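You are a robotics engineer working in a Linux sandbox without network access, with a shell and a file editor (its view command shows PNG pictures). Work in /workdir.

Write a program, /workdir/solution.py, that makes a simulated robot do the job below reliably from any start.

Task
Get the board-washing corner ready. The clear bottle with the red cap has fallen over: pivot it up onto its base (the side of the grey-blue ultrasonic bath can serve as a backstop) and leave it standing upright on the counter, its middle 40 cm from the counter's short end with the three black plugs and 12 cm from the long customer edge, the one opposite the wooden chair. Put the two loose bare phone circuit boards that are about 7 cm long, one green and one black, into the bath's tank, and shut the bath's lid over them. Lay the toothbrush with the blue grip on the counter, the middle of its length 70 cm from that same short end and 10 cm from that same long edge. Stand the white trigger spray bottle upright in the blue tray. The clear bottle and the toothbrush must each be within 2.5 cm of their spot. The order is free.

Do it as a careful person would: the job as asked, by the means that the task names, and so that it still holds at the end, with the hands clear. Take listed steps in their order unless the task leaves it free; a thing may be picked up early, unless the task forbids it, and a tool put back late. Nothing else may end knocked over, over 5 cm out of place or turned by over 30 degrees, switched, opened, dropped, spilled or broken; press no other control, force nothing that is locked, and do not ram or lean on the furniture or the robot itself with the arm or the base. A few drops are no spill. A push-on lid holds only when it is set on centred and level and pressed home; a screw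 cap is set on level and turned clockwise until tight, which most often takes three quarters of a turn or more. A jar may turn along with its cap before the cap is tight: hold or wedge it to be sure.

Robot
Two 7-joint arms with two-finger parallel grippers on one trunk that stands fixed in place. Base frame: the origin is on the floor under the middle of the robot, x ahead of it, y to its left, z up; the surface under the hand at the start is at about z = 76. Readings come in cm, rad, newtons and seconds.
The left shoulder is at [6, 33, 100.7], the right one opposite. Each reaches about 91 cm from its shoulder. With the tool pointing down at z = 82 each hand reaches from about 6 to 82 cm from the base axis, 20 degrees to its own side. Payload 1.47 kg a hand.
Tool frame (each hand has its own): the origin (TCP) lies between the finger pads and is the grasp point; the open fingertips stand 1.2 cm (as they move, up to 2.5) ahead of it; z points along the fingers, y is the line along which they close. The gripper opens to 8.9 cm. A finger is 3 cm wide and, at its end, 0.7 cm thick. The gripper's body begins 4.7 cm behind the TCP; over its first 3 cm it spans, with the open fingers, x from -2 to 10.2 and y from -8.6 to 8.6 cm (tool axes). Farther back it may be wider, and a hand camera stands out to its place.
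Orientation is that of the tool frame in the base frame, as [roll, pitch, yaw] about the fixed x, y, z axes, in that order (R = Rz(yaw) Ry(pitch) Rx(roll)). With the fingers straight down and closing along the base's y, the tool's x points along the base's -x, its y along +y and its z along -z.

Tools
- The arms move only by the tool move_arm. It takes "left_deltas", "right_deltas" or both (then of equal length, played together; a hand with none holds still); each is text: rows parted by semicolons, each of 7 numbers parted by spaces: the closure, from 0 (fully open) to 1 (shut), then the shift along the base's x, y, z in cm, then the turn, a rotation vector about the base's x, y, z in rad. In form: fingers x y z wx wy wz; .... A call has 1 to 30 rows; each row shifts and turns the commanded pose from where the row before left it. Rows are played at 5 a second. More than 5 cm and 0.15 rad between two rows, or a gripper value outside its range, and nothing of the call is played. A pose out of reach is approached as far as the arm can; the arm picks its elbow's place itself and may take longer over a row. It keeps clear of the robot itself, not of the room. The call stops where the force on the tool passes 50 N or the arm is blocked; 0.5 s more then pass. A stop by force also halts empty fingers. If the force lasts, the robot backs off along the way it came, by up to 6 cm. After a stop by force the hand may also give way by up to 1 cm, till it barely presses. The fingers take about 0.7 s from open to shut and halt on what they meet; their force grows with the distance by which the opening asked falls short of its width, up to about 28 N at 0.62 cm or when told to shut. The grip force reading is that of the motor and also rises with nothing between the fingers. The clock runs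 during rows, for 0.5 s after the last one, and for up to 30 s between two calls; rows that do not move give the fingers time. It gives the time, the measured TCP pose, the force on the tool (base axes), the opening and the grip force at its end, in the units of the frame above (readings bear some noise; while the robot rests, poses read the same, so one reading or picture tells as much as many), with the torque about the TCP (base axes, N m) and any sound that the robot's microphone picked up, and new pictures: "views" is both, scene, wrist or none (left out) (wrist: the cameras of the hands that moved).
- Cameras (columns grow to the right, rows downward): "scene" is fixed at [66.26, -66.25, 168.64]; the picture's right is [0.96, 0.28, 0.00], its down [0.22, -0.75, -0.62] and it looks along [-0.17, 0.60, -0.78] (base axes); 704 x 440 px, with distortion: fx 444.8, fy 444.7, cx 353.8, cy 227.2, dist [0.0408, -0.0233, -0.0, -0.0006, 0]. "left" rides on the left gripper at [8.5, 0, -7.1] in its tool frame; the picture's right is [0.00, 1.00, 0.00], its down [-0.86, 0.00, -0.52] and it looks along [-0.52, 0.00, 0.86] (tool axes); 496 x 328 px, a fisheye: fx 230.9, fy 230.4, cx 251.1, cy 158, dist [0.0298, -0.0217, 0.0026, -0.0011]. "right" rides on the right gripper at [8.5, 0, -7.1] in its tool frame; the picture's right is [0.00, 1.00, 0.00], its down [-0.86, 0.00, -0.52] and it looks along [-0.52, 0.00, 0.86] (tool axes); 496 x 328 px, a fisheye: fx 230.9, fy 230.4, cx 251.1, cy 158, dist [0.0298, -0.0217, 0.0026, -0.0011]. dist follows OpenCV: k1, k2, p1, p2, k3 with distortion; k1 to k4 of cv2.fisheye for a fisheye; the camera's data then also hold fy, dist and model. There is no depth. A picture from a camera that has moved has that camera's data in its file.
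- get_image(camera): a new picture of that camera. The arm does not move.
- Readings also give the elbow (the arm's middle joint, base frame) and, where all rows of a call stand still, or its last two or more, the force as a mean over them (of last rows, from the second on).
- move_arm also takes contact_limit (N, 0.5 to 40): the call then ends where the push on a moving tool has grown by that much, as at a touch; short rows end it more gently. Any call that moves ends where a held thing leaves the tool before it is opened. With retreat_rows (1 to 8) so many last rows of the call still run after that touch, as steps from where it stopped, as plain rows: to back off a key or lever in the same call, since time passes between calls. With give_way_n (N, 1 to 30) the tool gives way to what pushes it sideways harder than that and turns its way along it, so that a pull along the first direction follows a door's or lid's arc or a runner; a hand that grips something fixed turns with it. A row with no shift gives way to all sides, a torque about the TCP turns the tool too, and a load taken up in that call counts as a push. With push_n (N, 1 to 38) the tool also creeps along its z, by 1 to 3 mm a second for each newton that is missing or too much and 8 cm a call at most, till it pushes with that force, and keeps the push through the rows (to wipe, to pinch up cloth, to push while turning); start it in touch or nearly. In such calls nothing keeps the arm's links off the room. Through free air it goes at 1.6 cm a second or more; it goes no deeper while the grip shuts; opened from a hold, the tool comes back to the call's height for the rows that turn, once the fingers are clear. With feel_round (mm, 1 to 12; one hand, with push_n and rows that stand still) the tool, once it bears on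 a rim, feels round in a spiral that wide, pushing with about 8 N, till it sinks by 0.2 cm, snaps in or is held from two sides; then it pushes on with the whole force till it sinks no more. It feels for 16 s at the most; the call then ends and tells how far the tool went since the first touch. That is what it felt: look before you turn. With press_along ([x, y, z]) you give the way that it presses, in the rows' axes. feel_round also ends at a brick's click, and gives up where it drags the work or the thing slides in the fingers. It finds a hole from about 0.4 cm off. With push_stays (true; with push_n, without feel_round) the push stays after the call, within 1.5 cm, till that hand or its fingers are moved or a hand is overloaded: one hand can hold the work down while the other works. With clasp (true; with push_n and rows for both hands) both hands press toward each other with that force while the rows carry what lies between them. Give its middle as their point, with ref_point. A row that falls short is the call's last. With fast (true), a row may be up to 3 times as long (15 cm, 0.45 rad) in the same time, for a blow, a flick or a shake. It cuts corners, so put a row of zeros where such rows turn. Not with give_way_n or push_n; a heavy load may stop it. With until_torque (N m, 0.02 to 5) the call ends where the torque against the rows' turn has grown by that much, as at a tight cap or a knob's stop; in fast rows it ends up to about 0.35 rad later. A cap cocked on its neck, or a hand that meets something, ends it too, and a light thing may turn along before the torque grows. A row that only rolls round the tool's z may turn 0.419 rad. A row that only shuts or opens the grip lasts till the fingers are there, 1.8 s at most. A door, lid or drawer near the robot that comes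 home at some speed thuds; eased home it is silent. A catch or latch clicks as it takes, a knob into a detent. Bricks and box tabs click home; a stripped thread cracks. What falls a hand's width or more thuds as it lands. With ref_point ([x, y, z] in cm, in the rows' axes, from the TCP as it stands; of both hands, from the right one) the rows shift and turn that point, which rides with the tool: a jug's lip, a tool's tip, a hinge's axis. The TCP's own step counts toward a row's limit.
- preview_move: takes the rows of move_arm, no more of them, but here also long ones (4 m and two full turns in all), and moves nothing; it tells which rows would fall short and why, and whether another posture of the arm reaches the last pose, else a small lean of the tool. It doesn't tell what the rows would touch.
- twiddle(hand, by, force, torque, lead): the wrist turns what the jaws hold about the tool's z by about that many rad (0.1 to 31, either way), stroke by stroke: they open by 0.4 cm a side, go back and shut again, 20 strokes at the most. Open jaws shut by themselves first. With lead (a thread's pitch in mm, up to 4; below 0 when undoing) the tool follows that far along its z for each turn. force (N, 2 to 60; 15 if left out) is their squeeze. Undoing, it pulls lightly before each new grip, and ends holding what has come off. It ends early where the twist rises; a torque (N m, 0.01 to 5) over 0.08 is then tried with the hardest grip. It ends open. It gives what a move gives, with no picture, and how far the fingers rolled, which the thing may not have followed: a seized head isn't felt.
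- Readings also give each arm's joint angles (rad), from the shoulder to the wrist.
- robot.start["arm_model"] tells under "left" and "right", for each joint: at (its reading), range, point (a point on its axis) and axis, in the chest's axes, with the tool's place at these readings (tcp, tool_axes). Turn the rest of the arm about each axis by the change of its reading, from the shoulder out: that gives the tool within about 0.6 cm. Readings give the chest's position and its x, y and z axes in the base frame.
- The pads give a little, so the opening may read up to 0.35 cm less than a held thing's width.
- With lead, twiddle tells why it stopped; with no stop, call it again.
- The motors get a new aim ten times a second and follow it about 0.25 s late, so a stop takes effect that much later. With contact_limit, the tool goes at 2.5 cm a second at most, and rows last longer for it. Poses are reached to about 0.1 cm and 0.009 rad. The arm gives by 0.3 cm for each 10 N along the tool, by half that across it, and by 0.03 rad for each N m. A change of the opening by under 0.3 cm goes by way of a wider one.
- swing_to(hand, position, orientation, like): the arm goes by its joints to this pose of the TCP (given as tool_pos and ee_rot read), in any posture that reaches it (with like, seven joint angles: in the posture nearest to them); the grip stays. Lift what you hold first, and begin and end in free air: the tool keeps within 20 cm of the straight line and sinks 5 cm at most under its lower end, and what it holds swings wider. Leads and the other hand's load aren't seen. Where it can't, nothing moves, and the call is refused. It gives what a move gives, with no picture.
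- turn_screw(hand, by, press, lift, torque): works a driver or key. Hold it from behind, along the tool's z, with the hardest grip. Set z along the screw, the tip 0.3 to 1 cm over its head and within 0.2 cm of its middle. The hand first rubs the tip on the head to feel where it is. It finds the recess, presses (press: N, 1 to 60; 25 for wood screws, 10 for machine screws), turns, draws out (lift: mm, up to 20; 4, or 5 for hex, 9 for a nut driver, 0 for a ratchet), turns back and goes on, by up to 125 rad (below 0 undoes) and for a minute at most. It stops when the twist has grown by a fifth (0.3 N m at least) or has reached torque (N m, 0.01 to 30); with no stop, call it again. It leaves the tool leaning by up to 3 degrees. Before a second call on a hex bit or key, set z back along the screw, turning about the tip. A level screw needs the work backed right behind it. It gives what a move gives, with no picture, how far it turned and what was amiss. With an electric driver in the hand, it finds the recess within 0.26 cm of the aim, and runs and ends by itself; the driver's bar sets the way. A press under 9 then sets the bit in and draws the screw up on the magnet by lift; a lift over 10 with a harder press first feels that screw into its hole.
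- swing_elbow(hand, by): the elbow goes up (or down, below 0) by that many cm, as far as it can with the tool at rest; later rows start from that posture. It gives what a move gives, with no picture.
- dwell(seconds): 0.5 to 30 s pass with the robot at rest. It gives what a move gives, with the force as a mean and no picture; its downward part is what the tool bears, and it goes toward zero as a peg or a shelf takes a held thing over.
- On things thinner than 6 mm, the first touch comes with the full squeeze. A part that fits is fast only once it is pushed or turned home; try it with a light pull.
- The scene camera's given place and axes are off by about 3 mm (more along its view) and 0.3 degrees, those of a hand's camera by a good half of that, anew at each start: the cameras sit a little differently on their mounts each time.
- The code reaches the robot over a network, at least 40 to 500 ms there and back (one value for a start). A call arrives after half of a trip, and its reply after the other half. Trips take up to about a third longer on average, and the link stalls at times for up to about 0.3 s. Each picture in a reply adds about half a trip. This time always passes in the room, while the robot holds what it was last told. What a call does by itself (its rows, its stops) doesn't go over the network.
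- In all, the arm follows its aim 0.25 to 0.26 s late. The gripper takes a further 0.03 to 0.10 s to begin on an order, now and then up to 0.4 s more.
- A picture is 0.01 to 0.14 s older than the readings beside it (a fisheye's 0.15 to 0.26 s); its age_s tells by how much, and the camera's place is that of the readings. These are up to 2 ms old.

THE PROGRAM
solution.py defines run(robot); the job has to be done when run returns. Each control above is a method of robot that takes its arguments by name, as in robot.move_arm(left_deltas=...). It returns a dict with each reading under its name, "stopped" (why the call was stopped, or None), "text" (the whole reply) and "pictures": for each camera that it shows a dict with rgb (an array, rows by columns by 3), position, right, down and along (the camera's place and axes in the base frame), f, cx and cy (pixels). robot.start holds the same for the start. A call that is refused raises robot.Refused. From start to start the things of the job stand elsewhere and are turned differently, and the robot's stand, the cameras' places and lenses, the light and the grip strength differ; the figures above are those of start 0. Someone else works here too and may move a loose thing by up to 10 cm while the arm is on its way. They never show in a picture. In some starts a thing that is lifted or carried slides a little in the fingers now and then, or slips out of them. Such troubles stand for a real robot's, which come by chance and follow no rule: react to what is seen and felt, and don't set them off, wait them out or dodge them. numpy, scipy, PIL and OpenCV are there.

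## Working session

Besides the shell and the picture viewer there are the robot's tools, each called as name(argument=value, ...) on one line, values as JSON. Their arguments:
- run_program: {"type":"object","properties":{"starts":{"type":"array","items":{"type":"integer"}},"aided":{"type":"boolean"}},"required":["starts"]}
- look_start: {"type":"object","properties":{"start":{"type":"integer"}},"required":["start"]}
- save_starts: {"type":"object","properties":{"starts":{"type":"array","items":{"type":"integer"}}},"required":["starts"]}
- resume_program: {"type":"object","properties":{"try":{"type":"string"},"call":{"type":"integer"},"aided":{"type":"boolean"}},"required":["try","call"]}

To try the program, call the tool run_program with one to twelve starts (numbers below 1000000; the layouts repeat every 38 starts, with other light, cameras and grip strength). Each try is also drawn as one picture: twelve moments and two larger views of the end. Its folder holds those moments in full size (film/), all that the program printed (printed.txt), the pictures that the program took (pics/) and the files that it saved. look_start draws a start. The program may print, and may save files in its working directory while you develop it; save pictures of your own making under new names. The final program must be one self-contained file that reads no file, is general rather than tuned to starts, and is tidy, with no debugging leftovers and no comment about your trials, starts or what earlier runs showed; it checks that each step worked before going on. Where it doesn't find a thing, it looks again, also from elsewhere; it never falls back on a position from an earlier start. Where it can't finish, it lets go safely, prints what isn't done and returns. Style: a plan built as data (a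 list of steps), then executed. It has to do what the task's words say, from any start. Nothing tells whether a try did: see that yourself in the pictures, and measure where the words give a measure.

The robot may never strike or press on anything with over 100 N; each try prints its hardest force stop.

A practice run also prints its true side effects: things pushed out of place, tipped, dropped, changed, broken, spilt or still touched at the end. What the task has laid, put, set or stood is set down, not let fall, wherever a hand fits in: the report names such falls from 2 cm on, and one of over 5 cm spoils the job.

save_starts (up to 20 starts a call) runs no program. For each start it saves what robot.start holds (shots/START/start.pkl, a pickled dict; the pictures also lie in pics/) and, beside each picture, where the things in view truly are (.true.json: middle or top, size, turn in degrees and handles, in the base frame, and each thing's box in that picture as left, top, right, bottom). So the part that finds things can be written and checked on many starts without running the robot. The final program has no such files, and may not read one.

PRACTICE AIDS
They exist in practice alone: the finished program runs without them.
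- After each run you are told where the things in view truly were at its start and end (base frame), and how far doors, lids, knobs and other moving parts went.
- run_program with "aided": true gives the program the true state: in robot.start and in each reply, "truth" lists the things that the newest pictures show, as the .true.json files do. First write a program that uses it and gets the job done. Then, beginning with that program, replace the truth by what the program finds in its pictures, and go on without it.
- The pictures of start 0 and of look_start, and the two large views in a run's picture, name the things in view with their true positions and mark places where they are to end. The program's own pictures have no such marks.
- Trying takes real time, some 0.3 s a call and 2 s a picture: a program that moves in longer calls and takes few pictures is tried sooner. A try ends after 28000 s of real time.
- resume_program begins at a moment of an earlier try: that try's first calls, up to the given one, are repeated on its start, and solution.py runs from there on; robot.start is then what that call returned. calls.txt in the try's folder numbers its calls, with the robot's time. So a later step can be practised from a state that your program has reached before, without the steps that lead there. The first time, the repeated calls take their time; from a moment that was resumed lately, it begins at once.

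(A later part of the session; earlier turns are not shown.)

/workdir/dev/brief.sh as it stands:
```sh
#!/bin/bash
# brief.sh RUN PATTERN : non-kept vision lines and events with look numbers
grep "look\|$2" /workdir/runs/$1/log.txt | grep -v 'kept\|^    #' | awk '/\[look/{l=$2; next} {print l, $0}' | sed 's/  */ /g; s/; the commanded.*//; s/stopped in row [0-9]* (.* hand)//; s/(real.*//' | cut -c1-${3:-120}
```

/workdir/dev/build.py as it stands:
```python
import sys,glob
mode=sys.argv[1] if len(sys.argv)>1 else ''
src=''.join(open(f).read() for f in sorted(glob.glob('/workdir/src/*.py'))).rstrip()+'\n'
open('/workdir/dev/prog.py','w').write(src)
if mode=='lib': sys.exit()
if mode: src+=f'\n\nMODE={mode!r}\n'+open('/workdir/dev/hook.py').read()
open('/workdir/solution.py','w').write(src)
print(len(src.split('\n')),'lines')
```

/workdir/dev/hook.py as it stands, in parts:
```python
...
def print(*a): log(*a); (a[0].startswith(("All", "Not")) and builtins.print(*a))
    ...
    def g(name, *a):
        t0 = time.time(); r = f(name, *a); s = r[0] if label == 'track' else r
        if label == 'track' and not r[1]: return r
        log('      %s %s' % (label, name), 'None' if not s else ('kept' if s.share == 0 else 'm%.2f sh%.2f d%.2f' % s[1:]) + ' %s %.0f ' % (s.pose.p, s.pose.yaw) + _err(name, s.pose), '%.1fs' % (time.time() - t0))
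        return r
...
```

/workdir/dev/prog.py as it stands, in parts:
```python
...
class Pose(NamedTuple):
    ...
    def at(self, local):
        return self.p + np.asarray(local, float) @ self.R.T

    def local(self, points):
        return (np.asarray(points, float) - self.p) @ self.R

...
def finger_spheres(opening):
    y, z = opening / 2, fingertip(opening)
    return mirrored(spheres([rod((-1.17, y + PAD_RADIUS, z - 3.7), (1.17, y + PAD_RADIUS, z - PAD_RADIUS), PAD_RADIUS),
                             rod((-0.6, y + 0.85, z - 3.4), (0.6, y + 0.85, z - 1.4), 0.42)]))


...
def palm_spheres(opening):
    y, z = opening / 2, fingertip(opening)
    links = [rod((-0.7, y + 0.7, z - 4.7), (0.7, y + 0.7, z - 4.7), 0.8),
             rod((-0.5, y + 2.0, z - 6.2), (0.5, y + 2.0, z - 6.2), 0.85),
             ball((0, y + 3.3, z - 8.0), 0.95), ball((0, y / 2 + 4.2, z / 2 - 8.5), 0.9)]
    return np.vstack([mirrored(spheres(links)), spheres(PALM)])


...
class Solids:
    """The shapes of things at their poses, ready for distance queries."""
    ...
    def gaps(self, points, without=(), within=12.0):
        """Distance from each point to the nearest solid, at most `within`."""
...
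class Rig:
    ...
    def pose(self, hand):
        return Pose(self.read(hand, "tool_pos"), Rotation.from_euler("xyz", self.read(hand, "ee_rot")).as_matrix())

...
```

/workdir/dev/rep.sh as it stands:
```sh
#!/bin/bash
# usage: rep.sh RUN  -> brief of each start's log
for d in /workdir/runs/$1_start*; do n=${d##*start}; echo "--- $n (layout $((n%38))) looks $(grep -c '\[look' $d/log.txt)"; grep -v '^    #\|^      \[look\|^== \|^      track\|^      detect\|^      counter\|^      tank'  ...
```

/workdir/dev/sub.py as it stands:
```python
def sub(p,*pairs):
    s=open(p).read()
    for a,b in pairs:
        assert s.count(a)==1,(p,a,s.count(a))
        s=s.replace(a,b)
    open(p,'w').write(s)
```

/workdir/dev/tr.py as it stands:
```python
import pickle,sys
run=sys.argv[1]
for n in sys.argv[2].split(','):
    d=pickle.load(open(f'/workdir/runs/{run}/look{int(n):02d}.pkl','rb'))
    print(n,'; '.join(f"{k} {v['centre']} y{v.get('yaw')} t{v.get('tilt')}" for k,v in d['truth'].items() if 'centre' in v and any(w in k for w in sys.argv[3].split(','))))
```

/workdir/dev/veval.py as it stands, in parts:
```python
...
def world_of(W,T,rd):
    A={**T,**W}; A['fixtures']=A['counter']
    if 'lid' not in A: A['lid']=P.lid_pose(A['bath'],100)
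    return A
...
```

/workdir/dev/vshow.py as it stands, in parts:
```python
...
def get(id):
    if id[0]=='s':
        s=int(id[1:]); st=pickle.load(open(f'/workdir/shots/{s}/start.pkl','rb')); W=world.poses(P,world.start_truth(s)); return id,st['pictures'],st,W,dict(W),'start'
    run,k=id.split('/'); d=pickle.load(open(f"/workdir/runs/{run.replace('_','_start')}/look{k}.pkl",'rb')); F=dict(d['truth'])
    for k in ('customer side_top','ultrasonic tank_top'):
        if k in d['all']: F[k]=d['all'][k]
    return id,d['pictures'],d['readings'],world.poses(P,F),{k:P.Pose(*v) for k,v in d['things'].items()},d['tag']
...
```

```bash
cat /tmp/bash_jobs.1000/35d992645ffe/stdout /tmp/bash_jobs.1000/35d992645ffe/stderr; uptime
```

```text
== brush 893 time [0.89 0.18]
 doubt 0-0.6 n=1 q(2,10,50) [0.59 0.59 0.59] err(50,90,100) [0.22 0.22 0.22] yaw [0.12 0.12 0.12] bias [0.07 0.2 ]
 doubt 0.6-1.1 n=109 q(2,10,50) [0.49 0.52 0.59] err(50,90,100) [0.4  2.25 7.85] yaw [  0.75  38.5  178.88] bias [ 0.09 -0.11]
 doubt 1.1-2 n=407 q(2,10,50) [0.48 0.54 0.6 ] err(50,90,100) [0.49 1.14 7.8 ] yaw [  0.12   2.   179.88] bias [-0.06  0.01]
 doubt 2-3 n=125 q(2,10,50) [0.48 0.49 0.57] err(50,90,100) [0.42 1.37 6.68] yaw [  0.5    1.12 178.88] bias [0.09 0.04]
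 false: 0.57 1.0 1.4 2.3 -1 015_90/75 l; 0.57 1.0 1.4 2.3 -1 015_90/75 l; 0.57 1.0 1.4 2.3 -1 015_90/75 l; 0.57 1.0 1.4 2.3 -1 015_90/126 l; 0.57 1.0 1.4 2.3 -1 015_90/126 l; 0.57 1.0 1.4 2.3 -1 015_90/126 l; 0.57 1.0 1.4 2.3 -1 015_90/115 l; 0.57 1.0 1.4 2.3 -1 015_90/115 l;
 missed by search: 9 [('015_108/114', 'r', np.float64(0.9)), ('015_108/117', 'r', np.float64(0.9)), ('015_108/23', 'r', np.float64(1.0)), ('015_108/80', 'r', np.float64(0.9)), ('015_108/89', 'r', np.float64(0.9)), ('015_108/92', 'r', np.float64(0.9)), ('015_90/115', 'l', np.float64(1.4)), ('015_90/126', 'l', np.float64(1.4))]
 lowest: 0.48 0.7 0.9 011_73/21 r; 0.48 0.88 0.9 015_108/68 r; 0.49 0.61 1.0 015_108/65 r; 0.49 0.75 0.9 015_87/41 r; 0.49 0.91 0.9 015_108/103 r; 0.49 0.94 0.8 015_108/77 r;
== green board 363 time [1.   0.08]
 doubt 0-0.6 n=18 q(2,10,50) [0.49 0.68 0.81] err(50,90,100) [0.18 0.47 0.72] yaw [0.75 1.29 4.88] bias [-0.01  0.07]
 doubt 0.6-1.1 n=69 q(2,10,50) [0.48 0.65 0.81] err(50,90,100) [0.27 0.47 2.16] yaw [  0.75   1.69 178.31] bias [0.09 0.01]
 doubt 1.1-2 n=81 q(2,10,50) [0.61 0.64 0.81] err(50,90,100) [0.44 0.8  1.46] yaw [  0.75   2.06 174.19] bias [0.18 0.02]
 doubt 2-3 n=48 q(2,10,50) [0.54 0.78 0.83] err(50,90,100) [0.4  1.16 1.62] yaw [  0.75   1.8  179.25] bias [0.15 0.12]
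 false: 0.69 0.98 2.4 0.5 170 015_90/57 s; 0.63 0.72 0.9 0.4 170 011_50/09 l; 0.61 0.81 2.9 1.0 170 011_58/09 s; 0.61 0.68 2.7 91.5 170 015_84/09 s; 0.6 0.67 0.8 1.5 170 015_81/04 l; 0.59 0.69 2.7 91.5 170 015_84/09 s; 0.57 0.93 2.6 1.9 147 011_58/09 s; 0.57 0.67 2.0 1.3 170 015_105/00 r;
 missed by search: 1 [('015_87/20', 'l', np.float64(0.5))]
 lowest: 0.15 1.0 1.1 s30 l; 0.44 1.0 0.5 015_98/20 l; 0.47 0.88 0.8 011_50/09 l; 0.5 0.92 1.0 s6 l; 0.53 1.0 0.6 015_98/14 l; 0.58 1.0 1.0 015_105/00 l;
== black board 282 time [1.08 0.09]
 doubt 0-0.6 n=22 q(2,10,50) [0.52 0.67 0.77] err(50,90,100) [0.23 0.35 0.48] yaw [0.75 1.69 2.62] bias [-0.03  0.01]
 doubt 0.6-1.1 n=55 q(2,10,50) [0.44 0.56 0.77] err(50,90,100) [0.26 0.47 0.82] yaw [  0.75   2.62 178.31] bias [0.   0.03]
 doubt 1.1-2 n=84 q(2,10,50) [0.37 0.55 0.76] err(50,90,100) [0.35 0.78 1.97] yaw [  0.75   3.28 178.88] bias [-0.14 -0.09]
 doubt 2-3 n=34 q(2,10,50) [0.6  0.62 0.73] err(50,90,100) [0.41 1.31 2.04] yaw [  1.69   2.62 177.94] bias [ 0.15 -0.01]
 false: 0.67 0.75 1.8 0.3 179 015_98/26 s; 0.66 1.0 1.9 44.9 170 015_98/14 s; 0.66 1.0 1.9 44.7 177 015_98/14 s; 0.66 0.67 0.9 1.3 170 011_63/09 l; 0.65 0.86 2.1 0.4 170 015_87/08 s; 0.63 1.0 2.3 1.3 170 013_0/11 s; 0.63 1.0 1.9 44.8 -2 015_98/26 s; 0.62 1.0 1.9 44.9 170 015_98/26 s;
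 missed by search: 4 [('011_50/03', 'r', np.float64(1.9)), ('011_63/09', 'l', np.float64(0.9)), ('015_94/08', 'l', np.float64(1.1)), ('015_98/26', 's', np.float64(1.8))]
 lowest: 0.39 0.86 0.8 015_98/12 l; 0.43 1.0 0.6 015_98/20 l; 0.43 1.0 0.7 015_98/14 l; 0.47 0.94 1.0 011_50/00 l; 0.5 1.0 0.8 015_87/05 l; 0.52 1.0 1.2 011_50/15 r;
 22:11:43 up  8:07,  0 users,  load average: 0.00, 0.28, 0.67
```

```bash
cd /workdir
python3 dev/build.py slip-brush-sprayer
```

```text
1907 lines
```

run_program(starts=[115,117,125,132,136,146], aided=true)

```text
start 115: the program ran to its end; ended at 676 s after 266 calls; force stops 0; side effects: none; picture: runs/016_start115/film.png
truly, at the start (base frame, cm): bath fluid bottle middle [57.8, 14.9, 79.2], turned 90.0 degrees; customer side top [52.5, -33.0, 76.0], turned 90.0 degrees; corroded green phone board middle [44.3, 25.6, 76.1], turned 96.0 degrees; ultrasonic tank top [73.5, 15.0, 81.3], turned 90.0 degrees; corroded black phone board middle [53.5, 34.1, 76.1], turned 156.0 degrees; bath lid middle [67.2, 15.0, 91.7], turned to 100.0 degrees (shut 0.0, open 100.0); board brush middle [77.5, -20.0, 76.8], turned 82.0 degrees; alcohol spray middle [53.8, -67.0, 89.5], turned -140.0 degrees; blue parts tray top [62.0, -17.0, 76.3], turned 90.0 degrees; lid middle [48.6, 14.9, 79.1], turned 90.0 degrees; blue parts tray middle [62.0, -17.0, 76.8], turned 90.0 degrees; ultrasonic bath plug middle [72.0, 40.9, 87.5], turned 0.0 degrees; ultrasonic bath middle [73.5, 12.3, 80.9], turned 90.0 degrees
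truly, at the end (base frame, cm): bath fluid bottle middle [51.9, 7.1, 85.9], turned -156.0 degrees; customer side top [52.5, -33.0, 76.0], turned 90.0 degrees; bath lid middle [74.0, 15.0, 86.3], turned to -0.0 degrees (shut 0.0, open 100.0); board brush middle [50.2, -22.9, 76.8], turned 89.0 degrees; alcohol spray middle [61.4, -16.0, 89.9], turned -94.0 degrees; blue parts tray top [61.9, -17.0, 76.3], turned 90.0 degrees
truly, parts that move: bath lid turns from 0 (shut) to 100 (open) degrees: 100 at the start, -0 to 100 on the way, -0 at the end; alcohol spray trigger turns from 0 (shut) to 20 (open) degrees: -0 at the start, -0 to -0 on the way, -0 at the end; bath start key slides from 0 (shut) to 2 (open) mm: -0 at the start, -0 to -0 on the way, -0 at the end; warmer key slides from 0 (shut) to 2 (open) mm: -0 at the start, -0 to -0 on the way, -0 at the end; tweezer leg turns from 0 (shut) to 3 (open) degrees: -0 at the start, -0 to -0 on the way, -0 at the end; fan key slides from 0 (shut) to 2 (open) mm: -0 at the start, -0 to -0 on the way, -0 at the end
All steps are done.

start 117: the program ran to its end; ended at 771 s after 320 calls; force stops 0; side effects: tweezers tipped; spirit spray tipped; tweezers was pushed out of place; picture: runs/016_start117/film.png
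truly, at the start (base frame, cm): bath fluid bottle middle [42.7, 23.0, 79.2], turned 90.0 degrees; customer side top [37.5, -23.0, 76.0], turned 90.0 degrees; corroded green phone board middle [41.0, 46.7, 76.1], turned -50.0 degrees; ultrasonic tank top [58.6, 25.0, 81.3], turned 90.0 degrees; corroded black phone board middle [34.6, 25.8, 76.1], turned 138.0 degrees; bath lid middle [52.3, 25.1, 91.7], turned to 99.8 degrees (shut 0.0, open 100.0); board brush middle [62.5, -10.0, 76.8], turned 82.0 degrees; alcohol spray middle [40.2, -50.8, 89.5], turned -136.0 degrees; blue parts tray top [47.0, -7.0, 76.3], turned 90.0 degrees; lid middle [33.6, 23.0, 79.1], turned 90.0 degrees; blue parts tray middle [47.0, -7.0, 76.8], turned 90.0 degrees; black phone battery middle [56.0, -7.5, 76.3], turned 86.0 degrees; ultrasonic bath middle [58.6, 22.3, 80.9], turned 90.0 degrees; ultrasonic bath plug middle [57.0, 50.9, 87.5], turned 0.0 degrees; bath start key middle [61.2, 14.3, 83.1], slid to -0.0 (shut 0.0, open 0.2); blue phone battery middle [56.5, 2.5, 76.3], turned 104.0 degrees
truly, at the end (base frame, cm): bath fluid bottle middle [36.9, 17.1, 85.9], turned -24.0 degrees; customer side top [37.5, -23.0, 76.0], turned 90.0 degrees; ultrasonic tank top [58.6, 25.0, 81.3], turned 90.0 degrees; bath lid middle [59.1, 25.0, 86.3], turned to -0.0 degrees (shut 0.0, open 100.0); board brush middle [35.0, -12.9, 76.8], turned 97.0 degrees; alcohol spray middle [66.8, -8.2, 78.7], turned -92.0 degrees; blue parts tray top [46.2, -7.0, 76.3], turned 90.0 degrees; ultrasonic bath plug middle [57.0, 50.9, 87.5], turned 0.0 degrees
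truly, parts that move: bath lid turns from 0 (shut) to 100 (open) degrees: 99.8 at the start, -0 to 99.8 on the way, -0 at the end; bath start key slides from 0 (shut) to 2 (open) mm: -0 at the start, -0 to -0 on the way, -0 at the end; alcohol spray trigger turns from 0 (shut) to 20 (open) degrees: -0 at the start, -0 to -0 on the way, -0 at the end; warmer key slides from 0 (shut) to 2 (open) mm: -0 at the start, -0 to -0 on the way, -0 at the end; tweezer leg turns from 0 (shut) to 3 (open) degrees: -0 at the start, -0 to -0 on the way, -0 at the end
Not done: stand the spray bottle in the tray

start 125: the program ran to its end; ended at 529 s after 226 calls; force stops 0; side effects: none; picture: runs/016_start125/film.png
truly, at the start (base frame, cm): bath fluid bottle middle [47.8, 29.9, 79.2], turned 90.0 degrees; customer side top [42.5, -18.0, 76.0], turned 90.0 degrees; corroded green phone board middle [51.8, 36.8, 76.1], turned 164.0 degrees; ultrasonic tank top [63.5, 30.0, 81.3], turned 90.0 degrees; corroded black phone board middle [33.5, 39.5, 76.1], turned -136.0 degrees; bath lid middle [57.2, 30.0, 91.7], turned to 100.0 degrees (shut 0.0, open 100.0); board brush middle [67.5, -5.0, 76.8], turned 82.0 degrees; alcohol spray middle [52.2, -52.8, 89.5], turned -129.0 degrees; blue parts tray top [50.2, -3.7, 76.3], turned 79.0 degrees; ultrasonic bath plug middle [62.0, 55.9, 87.5], turned 0.0 degrees; battery charger plug middle [72.5, 55.9, 87.5], turned 0.0 degrees; ultrasonic bath cord middle [62.4, 48.7, 78.0]; lid middle [38.6, 29.9, 79.1], turned 90.0 degrees; blue parts tray middle [50.2, -3.7, 76.8], turned 79.0 degrees; ultrasonic bath middle [63.5, 27.2, 80.9], turned 90.0 degrees; black phone battery middle [61.0, -2.5,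 76.3], turned 86.0 degrees
truly, at the end (base frame, cm): bath fluid bottle middle [41.6, 21.7, 85.9], turned -155.0 degrees; customer side top [42.5, -18.0, 76.0], turned 90.0 degrees; bath lid middle [64.0, 30.0, 86.3], turned to -0.0 degrees (shut 0.0, open 100.0); board brush middle [40.6, -8.5, 76.8], turned 83.0 degrees; alcohol spray middle [49.8, -3.6, 89.9], turned -107.0 degrees; blue parts tray top [50.2, -3.7, 76.3], turned 79.0 degrees
truly, parts that move: bath lid turns from 0 (shut) to 100 (open) degrees: 100 at the start, -0 to 100 on the way, -0 at the end; bath start key slides from 0 (shut) to 2 (open) mm: -0 at the start, -0 to -0 on the way, -0 at the end; alcohol spray trigger turns from 0 (shut) to 20 (open) degrees: -0 at the start, -0 to -0 on the way, -0 at the end; warmer key slides from 0 (shut) to 2 (open) mm: -0 at the start, -0 to -0 on the way, -0 at the end; tweezer leg turns from 0 (shut) to 3 (open) degrees: -0 at the start, -0 to -0 on the way, -0 at the end; fan key slides from 0 (shut) to 2 (open) mm: -0 at the start, -0 to -0 on the way, -0 at the end
All steps are done.

start 132: the program ran to its end; ended at 520 s after 225 calls; force stops 0; side effects: none; picture: runs/016_start132/film.png
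truly, at the start (base frame, cm): bath fluid bottle middle [57.8, 19.9, 79.2], turned 90.0 degrees; customer side top [52.5, -28.0, 76.0], turned 90.0 degrees; corroded green phone board middle [51.1, 28.6, 76.1], turned 23.0 degrees; ultrasonic tank top [73.5, 20.0, 81.3], turned 90.0 degrees; corroded black phone board middle [63.9, 40.4, 76.1], turned -112.0 degrees; bath lid middle [67.2, 20.0, 91.7], turned to 100.0 degrees (shut 0.0, open 100.0); board brush middle [77.5, -15.0, 76.8], turned 82.0 degrees; alcohol spray middle [44.9, -51.0, 89.5], turned -30.0 degrees; blue parts tray top [62.0, -12.0, 76.3], turned 90.0 degrees; lid middle [48.6, 19.9, 79.1], turned 90.0 degrees; alcohol spray trigger middle [41.7, -49.1, 98.5], turned to -0.0 degrees (shut 0.0, open 20.0)
truly, at the end (base frame, cm): bath fluid bottle middle [52.1, 12.0, 85.9], turned 4.0 degrees; customer side top [52.5, -28.0, 76.0], turned 90.0 degrees; bath lid middle [74.0, 20.0, 86.3], turned to -0.0 degrees (shut 0.0, open 100.0); board brush middle [50.5, -17.5, 76.8], turned 81.0 degrees; alcohol spray middle [61.6, -11.8, 89.9], turned -91.0 degrees; blue parts tray top [62.0, -12.0, 76.3], turned 90.0 degrees
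truly, parts that move: bath lid turns from 0 (shut) to 100 (open) degrees: 100 at the start, -0 to 100 on the way, -0 at the end; alcohol spray trigger turns from 0 (shut) to 20 (open) degrees: -0 at the start, -0 to -0 on the way, -0 at the end; bath start key slides from 0 (shut) to 2 (open) mm: -0 at the start, -0 to -0 on the way, -0 at the end; warmer key slides from 0 (shut) to 2 (open) mm: -0 at the start, -0 to -0 on the way, -0 at the end; tweezer leg turns from 0 (shut) to 3 (open) degrees: -0 at the start, -0 to -0 on the way, -0 at the end
All steps are done.

start 136: the program ran to its end; ended at 858 s after 351 calls; force stops 0; side effects: parts tray was pushed out of place; picture: runs/016_start136/film.png
truly, at the start (base frame, cm): bath fluid bottle middle [57.8, 14.9, 79.2], turned 90.0 degrees; customer side top [52.5, -33.0, 76.0], turned 90.0 degrees; corroded green phone board middle [53.3, 27.3, 76.1], turned -39.0 degrees; ultrasonic tank top [73.5, 15.0, 81.3], turned 90.0 degrees; corroded black phone board middle [64.5, 26.8, 76.1], turned -93.0 degrees; bath lid middle [67.2, 15.0, 91.7], turned to 100.0 degrees (shut 0.0, open 100.0); board brush middle [77.5, -20.0, 76.8], turned 82.0 degrees; alcohol spray middle [63.1, -67.7, 89.5], turned 128.0 degrees; blue parts tray top [60.8, -25.3, 76.3], turned -100.0 degrees; lid middle [48.6, 14.9, 79.1], turned 90.0 degrees
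truly, at the end (base frame, cm): bath fluid bottle middle [52.2, 7.1, 85.9], turned -155.0 degrees; customer side top [52.5, -33.0, 76.0], turned 90.0 degrees; ultrasonic tank top [73.5, 15.0, 81.3], turned 90.0 degrees; bath lid middle [74.0, 15.0, 86.3], turned to -0.0 degrees (shut 0.0, open 100.0); board brush middle [62.3, 0.8, 78.1], turned 54.0 degrees; alcohol spray middle [63.4, -56.3, 89.5], turned 156.0 degrees; blue parts tray top [62.4, -4.0, 76.3], turned -127.0 degrees
truly, parts that move: bath lid turns from 0 (shut) to 100 (open) degrees: 100 at the start, -0 to 100 on the way, -0 at the end; bath start key slides from 0 (shut) to 2 (open) mm: -0 at the start, -0 to -0 on the way, -0 at the end; alcohol spray trigger turns from 0 (shut) to 20 (open) degrees: -0 at the start, -0 to -0 on the way, -0 at the end; warmer key slides from 0 (shut) to 2 (open) mm: -0 at the start, -0 to -0 on the way, -0 at the end; tweezer leg turns from 0 (shut) to 3 (open) degrees: -0 at the start, -0 to -0 on the way, -0 at the end; fan key slides from 0 (shut) to 2 (open) mm: -0 at the start, -0 to -0 on the way, -0 at the end
Not done: lay the toothbrush on its spot; stand the spray bottle in the tray

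start 146: the program ran to its end; ended at 526 s after 224 calls; force stops 0; side effects: none; picture: runs/016_start146/film.png
truly, at the start (base frame, cm): bath fluid bottle middle [57.4, -31.5, 79.2], turned 43.0 degrees; customer side top [20.8, -60.5, 76.0], turned 45.0 degrees; corroded green phone board middle [64.1, -13.2, 76.1], turned 16.0 degrees; ultrasonic tank top [69.7, -41.4, 81.3], turned 45.0 degrees; corroded black phone board middle [56.9, -11.7, 76.1], turned -126.0 degrees; bath lid middle [65.2, -37.0, 91.7], turned to 100.0 degrees (shut 0.0, open 100.0); board brush middle [47.7, -69.0, 76.8], turned 37.0 degrees; alcohol spray middle [-0.8, -77.1, 89.5], turned 175.0 degrees; blue parts tray top [38.9, -55.9, 76.3], turned 45.0 degrees; bath start key middle [64.0, -50.8, 83.1], slid to -0.0 (shut 0.0, open 0.2); blue parts tray middle [38.9, -55.9, 76.8], turned 45.0 degrees; blue phone battery middle [52.3, -55.9, 76.3], turned 59.0 degrees; lid middle [51.1, -24.8, 79.1], turned 43.0 degrees; black phone battery middle [44.9, -62.6, 76.3], turned 41.0 degrees; ultrasonic bath middle [67.7, -43.4, 80.9], turned 45.0 degrees
truly, at the end (base frame, cm): bath fluid bottle middle [49.2, -32.1, 85.9], turned -72.0 degrees; customer side top [20.8, -60.5, 76.0], turned 45.0 degrees; corroded green phone board middle [69.7, -41.3, 81.5], turned 48.0 degrees; ultrasonic tank top [69.7, -41.4, 81.3], turned 45.0 degrees; corroded black phone board middle [69.9, -41.5, 81.8], turned -133.0 degrees; bath lid middle [70.0, -41.8, 86.3], turned to -0.0 degrees (shut 0.0, open 100.0); board brush middle [26.9, -50.4, 76.8], turned 103.0 degrees; alcohol spray middle [39.4, -56.2, 89.9], turned -134.0 degrees; blue parts tray top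 [38.7, -55.7, 76.3], turned 45.0 degrees; alcohol spray trigger middle [41.9, -53.5, 98.9], turned to -0.0 degrees (shut 0.0, open 20.0); lid middle [49.2, -32.1, 95.0], turned -72.0 degrees; blue parts tray middle [38.7, -55.7, 76.8], turned 45.0 degrees
truly, parts that move: bath lid turns from 0 (shut) to 100 (open) degrees: 100 at the start, -0 to 100 on the way, -0 at the end; bath start key slides from 0 (shut) to 2 (open) mm: -0 at the start, -0 to -0 on the way, -0 at the end; alcohol spray trigger turns from 0 (shut) to 20 (open) degrees: -0 at the start, -0 to -0 on the way, -0 at the end; warmer key slides from 0 (shut) to 2 (open) mm: -0 at the start, -0 to -0 on the way, -0 at the end; tweezer leg turns from 0 (shut) to 3 (open) degrees: -0 at the start, -0 to -0 on the way, -0 at the end
All steps are done.
```

```bash
cd /workdir; dev/rep.sh 016; for n in 117; do echo "--- $n"; grep -A40 "INJECT sprayer" runs/016_start$n/log.txt | grep -v "preview\|track\|detect" | sed 's/q \[[^]]*\]//; s/; the commanded.*//; s/  */ /g' | cut -c1-150 | head -24; done
```

```text
--- 115 (layout 1) looks 49
put the green board into the tank if it lies free: the left arm : the held thing left the tool
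put the black board into the tank if it lies free: the left arm : the held thing left the tool
put the black board into the tank if it lies free: the left arm : the held thing left the tool
put the black board into the tank if it lies free: the black board has fallen into the tank
  INJECT brush at 18.4 of 31.3 (lift 3.8)
lay the toothbrush on its spot: the right arm injected: the held thing left the tool
  INJECT sprayer at 30.0 of 54.5 (lift 1.0)
stand the spray bottle in the tray: the sprayer has slid down in the fingers or met something
All steps are done.
      1       track brush m0.00 sh1.00 d0.42 [ 68.39 -28.3   76.  ] -92 err [-0.31 -7.1   0.  ] -179 BAD 0.7s
--- 117 (layout 3) looks 73
put the black board into the tank if it lies free: no free way to handle the black board was found
  INJECT brush at 25.4 of 31.1 (lift 3.5)
lay the toothbrush on its spot: the right arm injected: the held thing left the tool
  INJECT sprayer at 46.3 of 47.5 (lift 0.9)
stand the spray bottle in the tray: the sprayer has slid down in the fingers or met something
stand the spray bottle in the tray: the sprayer is not to be seen
stand the spray bottle in the tray: the sprayer is not to be seen
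stand the spray bottle in the tray: the sprayer is not to be seen
Not done: stand the spray bottle in the tray
      1       track brush m0.10 sh0.86 d0.55 [ 43.98 -13.17  76.  ] 79 err [-0.62 -1.77  0.  ] -1 BAD 0.7s
      1       track brush kept [ 35.03 -12.71  76.01] 79 err [-0.67 -1.71  0.01] 1 BAD 0.6s
--- 125 (layout 11) looks 36
put the green board into the tank if it lies free: no free way to handle the green board was found
  INJECT brush at 4.3 of 30.4 (lift 3.4)
lay the toothbrush on its spot: the right arm injected: the held thing left the tool
lay the toothbrush on its spot: the fingers did not get hold of the brush
  INJECT sprayer at 9.2 of 52.5 (lift 0.7)
stand the spray bottle in the tray: the sprayer has slid down in the fingers or met something
All steps are done.
--- 132 (layout 18) looks 36
put the black board into the tank if it lies free: the fingers did not get hold of the black board
put the black board into the tank if it lies free: the fingers did not get hold of the black board
put the black board into the tank if it lies free: no free way to handle the black board was found
  INJECT brush at 20.3 of 30.8 (lift 3.8)
lay the toothbrush on its spot: the right arm injected: the held thing left the tool
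  INJECT sprayer at 29.6 of 45.2 (lift 0.9)
stand the spray bottle in the tray: the sprayer slipped from the fingers
All steps are done.
--- 136 (layout 22) looks 68
put the black board into the tank if it lies free: no free way to handle the black board was found
  INJECT brush at 28.9 of 31.3 (lift 3.8)
lay the toothbrush on its spot: the right arm injected: the held thing left the tool
  INJECT sprayer at 14.3 of 58.8 (lift 0.9)
stand the spray bottle in the tray: the sprayer has slid down in the fingers or met something
stand the spray bottle in the tray: no free way to handle the sprayer was found
stand the spray bottle in the tray: no free way to handle the sprayer was found
stand the spray bottle in the tray: no free way to handle the sprayer was found
Not done: lay the toothbrush on its spot; stand the spray bottle in the tray
--- 146 (layout 32) looks 37
put the black board into the tank if it lies free: the fingers did not get hold of the black board
put the black board into the tank if it lies free: no free way to handle the black board was found
  INJECT brush at 23.6 of 29.7 (lift 3.9)
lay the toothbrush on its spot: the right arm injected: the held thing left the tool
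  INJECT sprayer at 38.6 of 57.6 (lift 0.9)
stand the spray bottle in the tray: the sprayer has slid down in the fingers or met something
All steps are done.
--- 117
 INJECT sprayer at 46.3 of 47.5 (lift 0.9)
 #178 mo r t408 [40.0, -50.84, 99.51] F [0.4, 0.5, -7.4] w 3.26 lim 
 #179 mo r t409 [40.05, -50.85, 99.57] F [-0.14, 0.23, -7.81] w 3.26 lim 
 #180 mo r t421 [44.43, -21.57, 100.18] F [0.6, -0.6, -7.8] w 3.26 lim 5.739999999999999 
 #181 mo r t423 [44.42, -21.57, 100.16] F [-0.27, -0.01, -7.95] w 3.26 lim 
 #182 mo r t424 [44.61, -21.72, 101.95] F [0.5, -0.4, -8.4] w 3.26 lim 5.739999999999999 
 #183 mo r t425 [44.62, -21.71, 101.94] F [0.17, -0.02, -7.79] w 3.26 lim 
 #184 mo r t432 [46.64, -8.11, 102.0] F [1.5, -0.3, 0.4] w 3.77 lim 5.739999999999999 TOUCH 
 #185 mo r t433 [46.57, -8.2, 102.03] F [1.24, 0.26, 0.65] w 3.2 lim 
 #186 mo r t435 [46.57, -8.2, 102.02] F [0.84, 0.08, -0.08] w 3.2 lim 
 #187 mo r t436 [46.59, -8.2, 102.02] F [-0.2, -0.2, -0.7] w 3.2 lim 3.5 TOUCH 
 #188 mo r t437 [46.58, -8.2, 102.01] F [1.7, 0.6, 0.1] w 3.2 lim 1.5 TOUCH 
 #189 mo r t438 [46.6, -8.21, 102.01] F [0.8, -0.21, -0.84] w 6.37 lim 
 #190 mo r t440 [46.65, -8.27, 106.98] F [0.1, 0.8, 1.1] w 6.4 lim 
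stand the spray bottle in the tray: the sprayer has slid down in the fingers or met something
== stand the spray bottle in the tray (real 762 s)
 #191 mo r t441 [46.65, -8.26, 106.97] F [0.0, -0.01, -0.04] w 8.89 lim 
 #192 mo r t444 [41.67, -6.92, 114.04] F [0.5, -0.5, 0.6] w 8.89 lim 
 #193 mo r t445 [41.68, -6.92, 114.04] F [0.12, -0.13, 0.03] w 8.89 lim 
 [look 28]
 #194 mo r t448 [39.94, -4.7, 113.98] F [0.7, 0.5, -0.2] w 8.89 lim 
 #195 mo r t449 [39.96, -4.72, 113.98] F [0.1, 0.02, 0.07] w 8.89 lim 
 [look 29]
 #196 mo r t453 [49.89, -8.84, 114.26] F [0.2, -0.2, 0.2] w 8.89 lim 
```

```bash
cd /workdir; export OMP_NUM_THREADS=1; L(){ grep -v "preview\|kept" | sed 's/q \[[^]]*\]//; s/; the commanded.*//; s/  */ /g' | cut -c1-130; }; echo ---136; grep -A52 "INJECT brush" runs/016_start136/log.txt | L | tail -n +8; python3 dev/tr.py 016_start117 26,27,28 spray,tray; echo ---132; grep -B8 "did not get hold" runs/016_start132/log.txt | L; echo ---146;  grep -B8 "did not get hold" runs/016_start146/log.txt | L
```

```text
---136
lay the toothbrush on its spot: the right arm injected: the held thing left the tool
== lay the toothbrush on its spot (real 657 s)
 #155 mo r t379 [50.03, -24.25, 87.84] F [-0.05, 0.1, -0.18] w 8.88 lim 
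 #156 mo r t382 [45.34, -22.59, 113.93] F [-0.6, -0.7, 0.0] w 8.88 lim 
 #157 mo r t383 [45.34, -22.59, 113.9] F [0.23, 0.08, 0.3] w 8.88 lim 
 [look 24]
 track bottle m0.17 sh1.00 d0.90 [52.19 6.58 76. ] 0 err [-0.01 -0.52 0. ] 0 0.0s
 detect sprayer None 1.4s
 detect brush m0.06 sh1.00 d0.78 [ 58.31 -21.65 76. ] 80 err [0.21 0.05 0. ] -1 2.0s
 #158 mo r t389 [45.34, -22.59, 113.91] F [-0.3, -0.29, 0.14] w 5.97 lim 
 #159 mo r t393 [57.7, -25.06, 88.94] F [-0.7, -0.3, -0.5] w 5.97 lim 
 #160 mo r t394 [57.7, -25.03, 89.0] F [-0.1, -0.01, 0.08] w 5.97 lim 
 [look 25]
 track tray m0.23 sh0.80 d0.55 [ 60.8 -25.2 76. ] 79 err [0. 0.1 0. ] -1 0.1s
 detect sprayer None 0.6s
 track brush m0.06 sh0.93 d0.50 [ 58.13 -22.04 76. ] 81 err [ 0.03 -0.34 0. ] 0 0.6s
 #162 mo r t396 [57.55, -25.53, 88.85] F [-0.1, 0.8, -0.3] w 5.97 lim 
 #163 mo r t398 [57.55, -25.52, 88.85] F [0.0, 0.02, -0.08] w 0.01 lim 
 #164 mo r t402 [57.65, -25.56, 81.01] F [0.0, 0.1, 0.2] w 0.01 lim 3 
 #165 mo r t404 [57.68, -25.52, 80.41] F [-0.3, -1.2, 1.1] w 0.01 lim 3 TOUCH 
 #166 mo r t407 [58.41, -20.53, 80.43] F [0.9, -0.5, 2.1] w 0.01 lim 12 
 #167 mo r t409 [58.38, -20.51, 89.31] F [0.0, -0.5, -0.3] w 0.01 lim 
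 #168 mo r t410 [58.38, -20.51, 89.3] F [-0.23, 0.09, 0.09] w 8.88 lim 
 #169 mo r t412 [58.38, -20.51, 89.3] F [-0.11, 0.11, 0.23] w 8.88 lim 
 [look 26]
 track tray m0.22 sh0.84 d0.55 [ 61.4 -20.85 76. ] 79 err [0. 0.05 0. ] -0 0.1s
 detect sprayer None 0.6s
 track brush m0.05 sh0.93 d0.51 [ 58.78 -17.58 76. ] 81 err [ 0.08 -0.28 0. ] -0 0.5s
== lay the toothbrush on its spot (real 722 s)
 #170 mo r t415 [58.38, -20.51, 89.3] F [-0.13, 0.17, -0.2] w 5.99 lim 
 #171 mo r t416 [58.24, -21.08, 88.89] F [0.6, 0.1, -0.7] w 5.99 lim 
 #172 mo r t417 [58.25, -21.08, 88.89] F [0.1, 0.04, 0.1] w 5.99 lim 
 [look 27]
 track tray m0.22 sh0.80 d0.54 [ 61.55 -20.7 76. ] 79 err [0.15 0.2 0. ] 0 0.1s
 detect sprayer None 0.8s
 track brush m0.07 sh0.90 d0.51 [ 58.82 -17.58 76. ] 80 err [ 0.12 -0.28 0. ] -1 0.6s
 #174 mo r t420 [58.17, -21.0, 88.89] F [-0.7, -0.4, -0.2] w 5.99 lim 
 #175 mo r t422 [58.18, -21.0, 88.89] F [-0.13, 0.13, -0.02] w 0.0 lim 
 #176 mo r t426 [58.21, -21.03, 80.97] F [-0.3, -0.1, 0.3] w 0.0 lim 3 
 #177 mo r t428 [58.3, -21.05, 80.41] F [0.5, -1.0, 0.3] w 0.0 lim 3 TOUCH 
26 alcohol spray [40.2, -50.8, 89.5] y-136.0 t0; alcohol spray trigger [42.8, -48.3, 98.5] yNone tNone
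27 alcohol spray [40.2, -50.8, 89.5] y-136.0 t0; alcohol spray trigger [42.8, -48.3, 98.5] yNone tNone
28 alcohol spray [66.8, -8.2, 78.7] y-92.0 t95; blue parts tray [46.2, -7.0, 76.8] y90.0 t0
---132
 track black board m0.09 sh1.00 d0.48 [63.45 40.44 76. ] -112 err [-0.45 0.04 0. ] 0 0.6s
 #31 mo l t115 [62.06, 41.07, 86.62] F [-0.8, -0.1, 0.2] w 8.47 lim 
 #32 mo l t117 [62.13, 40.98, 83.57] F [-2.4, 0.0, -0.1] w 8.47 lim 3 TOUCH 
 #33 mo l t119 [62.04, 41.01, 86.57] F [-2.9, -0.5, -0.9] w 8.45 lim 
put the black board into the tank if it lies free: the fingers did not get hold of the black board
--
 track black board m0.11 sh1.00 d0.48 [63.45 40.36 76. ] -113 err [-0.45 -0.04 0. ] -0 0.5s
 #37 mo l t123 [61.94, 41.04, 86.57] F [0.2, 0.6, 0.6] w 8.5 lim 
 #38 mo l t125 [61.97, 40.96, 82.71] F [-2.6, 0.5, 1.1] w 8.5 lim 3 TOUCH 
 #39 mo l t127 [61.95, 40.99, 86.64] F [-0.5, -0.5, 0.4] w 8.5 lim 
put the black board into the tank if it lies free: the fingers did not get hold of the black board
---146
 track black board m0.25 sh1.00 d0.47 [ 56.75 -11.66 76. ] -128 err [-0.15 0.04 0. ] -2 0.5s
 #32 mo r t114 [57.27, -12.1, 86.41] F [0.2, 0.1, -0.2] w 8.5 lim 
 #33 mo r t118 [57.55, -11.94, 78.24] F [-0.5, 0.0, -0.3] w 8.5 lim 3 
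 #34 mo r t120 [57.15, -11.79, 77.39] F [-0.5, -0.7, -0.7] w 8.5 lim 3 TOUCH 
 #35 mo r t123 [57.22, -12.0, 78.13] F [-0.85, -1.24, 6.13] w 5.87 lim 
 #36 mo r t125 [57.21, -12.0, 78.15] F [0.23, 0.23, 0.31] w 8.52 lim 
 #37 mo r t127 [57.21, -11.95, 85.91] F [0.1, -0.1, -0.4] w 8.52 lim 
put the black board into the tank if it lies free: the fingers did not get hold of the black board
```

```bash
cd /workdir; export OMP_NUM_THREADS=1; dev/brief.sh 016_start146 "black board" | head -12; dev/brief.sh 016_start132 "black board" | head -12; python3 dev/tr.py 016_start146 5,6,7,8,9 "black phone board"; python3 - <<'E'
import sys; sys.path.insert(0,'dev')
from vshow import *
from scipy.spatial.transform import Rotation as R
np.set_printoptions(precision=2,suppress=True)
id,pics,rd,W,T,tag=get('016_132/07'); print(rd['left_tool_pos'],rd['left_ee_rot'],T['counter'].p,T['counter'].yaw,W['counter'].p)
A=world_of(W,T,rd); pose=P.Pose(np.array([62.13,40.98,83.57]),R.from_euler('xyz',rd['left_ee_rot']).as_matrix())
rows=np.vstack([P.palm_spheres(8.5),P.finger_spheres(8.5)]); pts=pose.at(rows[:,:3]); g=P.Solids(A).gaps(pts,('counter','black board'))-rows[:,3]
for i in np.argsort(g)[:5]: print(rows[i],A['counter'].local(pts[i]),g[i])
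E
```

```text
0] detect black board m0.15 sh1.00 d0.92 [ 56.43 -11.82 76. ] -128 err [-0.47 -0.12 0. ] -2 3.7s
1] track black board m0.19 sh1.00 d0.79 [ 56.83 -11.58 76. ] -127 err [-0.07 0.12 0. ] -1 0.9s
4] track black board m0.24 sh1.00 d0.54 [ 56.83 -11.66 76. ] -128 err [-0.07 0.04 0. ] -2 0.6s
6] == put the black board into the tank if it lies free 
7] track black board m0.25 sh1.00 d0.47 [ 56.75 -11.66 76. ] -128 err [-0.15 0.04 0. ] -2 0.5s
7] put the black board into the tank if it lies free: the fingers did not get hold of the black board
7] == put the black board into the tank if it lies free 
8] track black board None 0.6s
8] detect black board m0.25 sh1.00 d0.45 [ 56.18 -19.95 76. ] -127 err [-0.12 -0.05 0. ] -2 1.8s
8] put the black board into the tank if it lies free: no free way to handle the black board was found
9] track black board m0.25 sh1.00 d0.49 [ 56.26 -19.87 76. ] -127 err [-0.04 0.03 0. ] -2 0.6s
14] == put the black board into the tank 
0] detect black board m0.15 sh1.00 d1.08 [63.37 39.88 76. ] -113 err [-0.53 -0.52 0. ] -0 8.4s
1] track black board m0.25 sh1.00 d0.82 [63.93 40.52 76. ] -113 err [0.03 0.12 0. ] -0 0.6s
4] track black board m0.10 sh1.00 d0.58 [63.29 40.12 76. ] -113 err [-0.61 -0.28 0. ] -0 0.6s
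6] == put the black board into the tank if it lies free 
7] track black board m0.09 sh1.00 d0.48 [63.45 40.44 76. ] -112 err [-0.45 0.04 0. ] 0 0.6s
7] put the black board into the tank if it lies free: the fingers did not get hold of the black board
7] == put the black board into the tank if it lies free 
8] track black board m0.11 sh1.00 d0.48 [63.45 40.36 76. ] -113 err [-0.45 -0.04 0. ] -0 0.5s
8] put the black board into the tank if it lies free: the fingers did not get hold of the black board
8] == put the black board into the tank if it lies free 
8] put the black board into the tank if it lies free: no free way to handle the black board was found
10] == put the black board into the tank 
5 corroded black phone board [56.9, -11.7, 76.1] y-126.0 t0
6 corroded black phone board [56.9, -11.7, 76.1] y-126.0 t0
7 corroded black phone board [56.9, -11.7, 76.1] y-126.0 t0
8 corroded black phone board [56.3, -19.9, 76.1] y-125.0 t0
9 corroded black phone board [56.3, -19.9, 76.1] y-125.0 t0
[61.54, 40.7, 86.36] [-3.141, -0.12, 2.749] [40.4 51.8 76. ] 0.0 [40. 52. 76.]
[ 0.    7.55 -6.62  0.95] [25.75 -4.34 14.13] -0.30121349355813787
[ 0.    6.33 -7.81  0.9 ] [25.41 -5.53 15.32] 0.17471709970426785
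[-0.5   6.25 -4.82  0.85] [25.51 -5.65 12.29] 0.19527878143086996
[ 0.5   6.25 -4.82  0.85] [24.6  -5.27 12.41] 0.9625020873481746
[-0.7   4.95 -3.32  0.8 ] [25.03 -6.86 10.77] 1.4303849963365816
```

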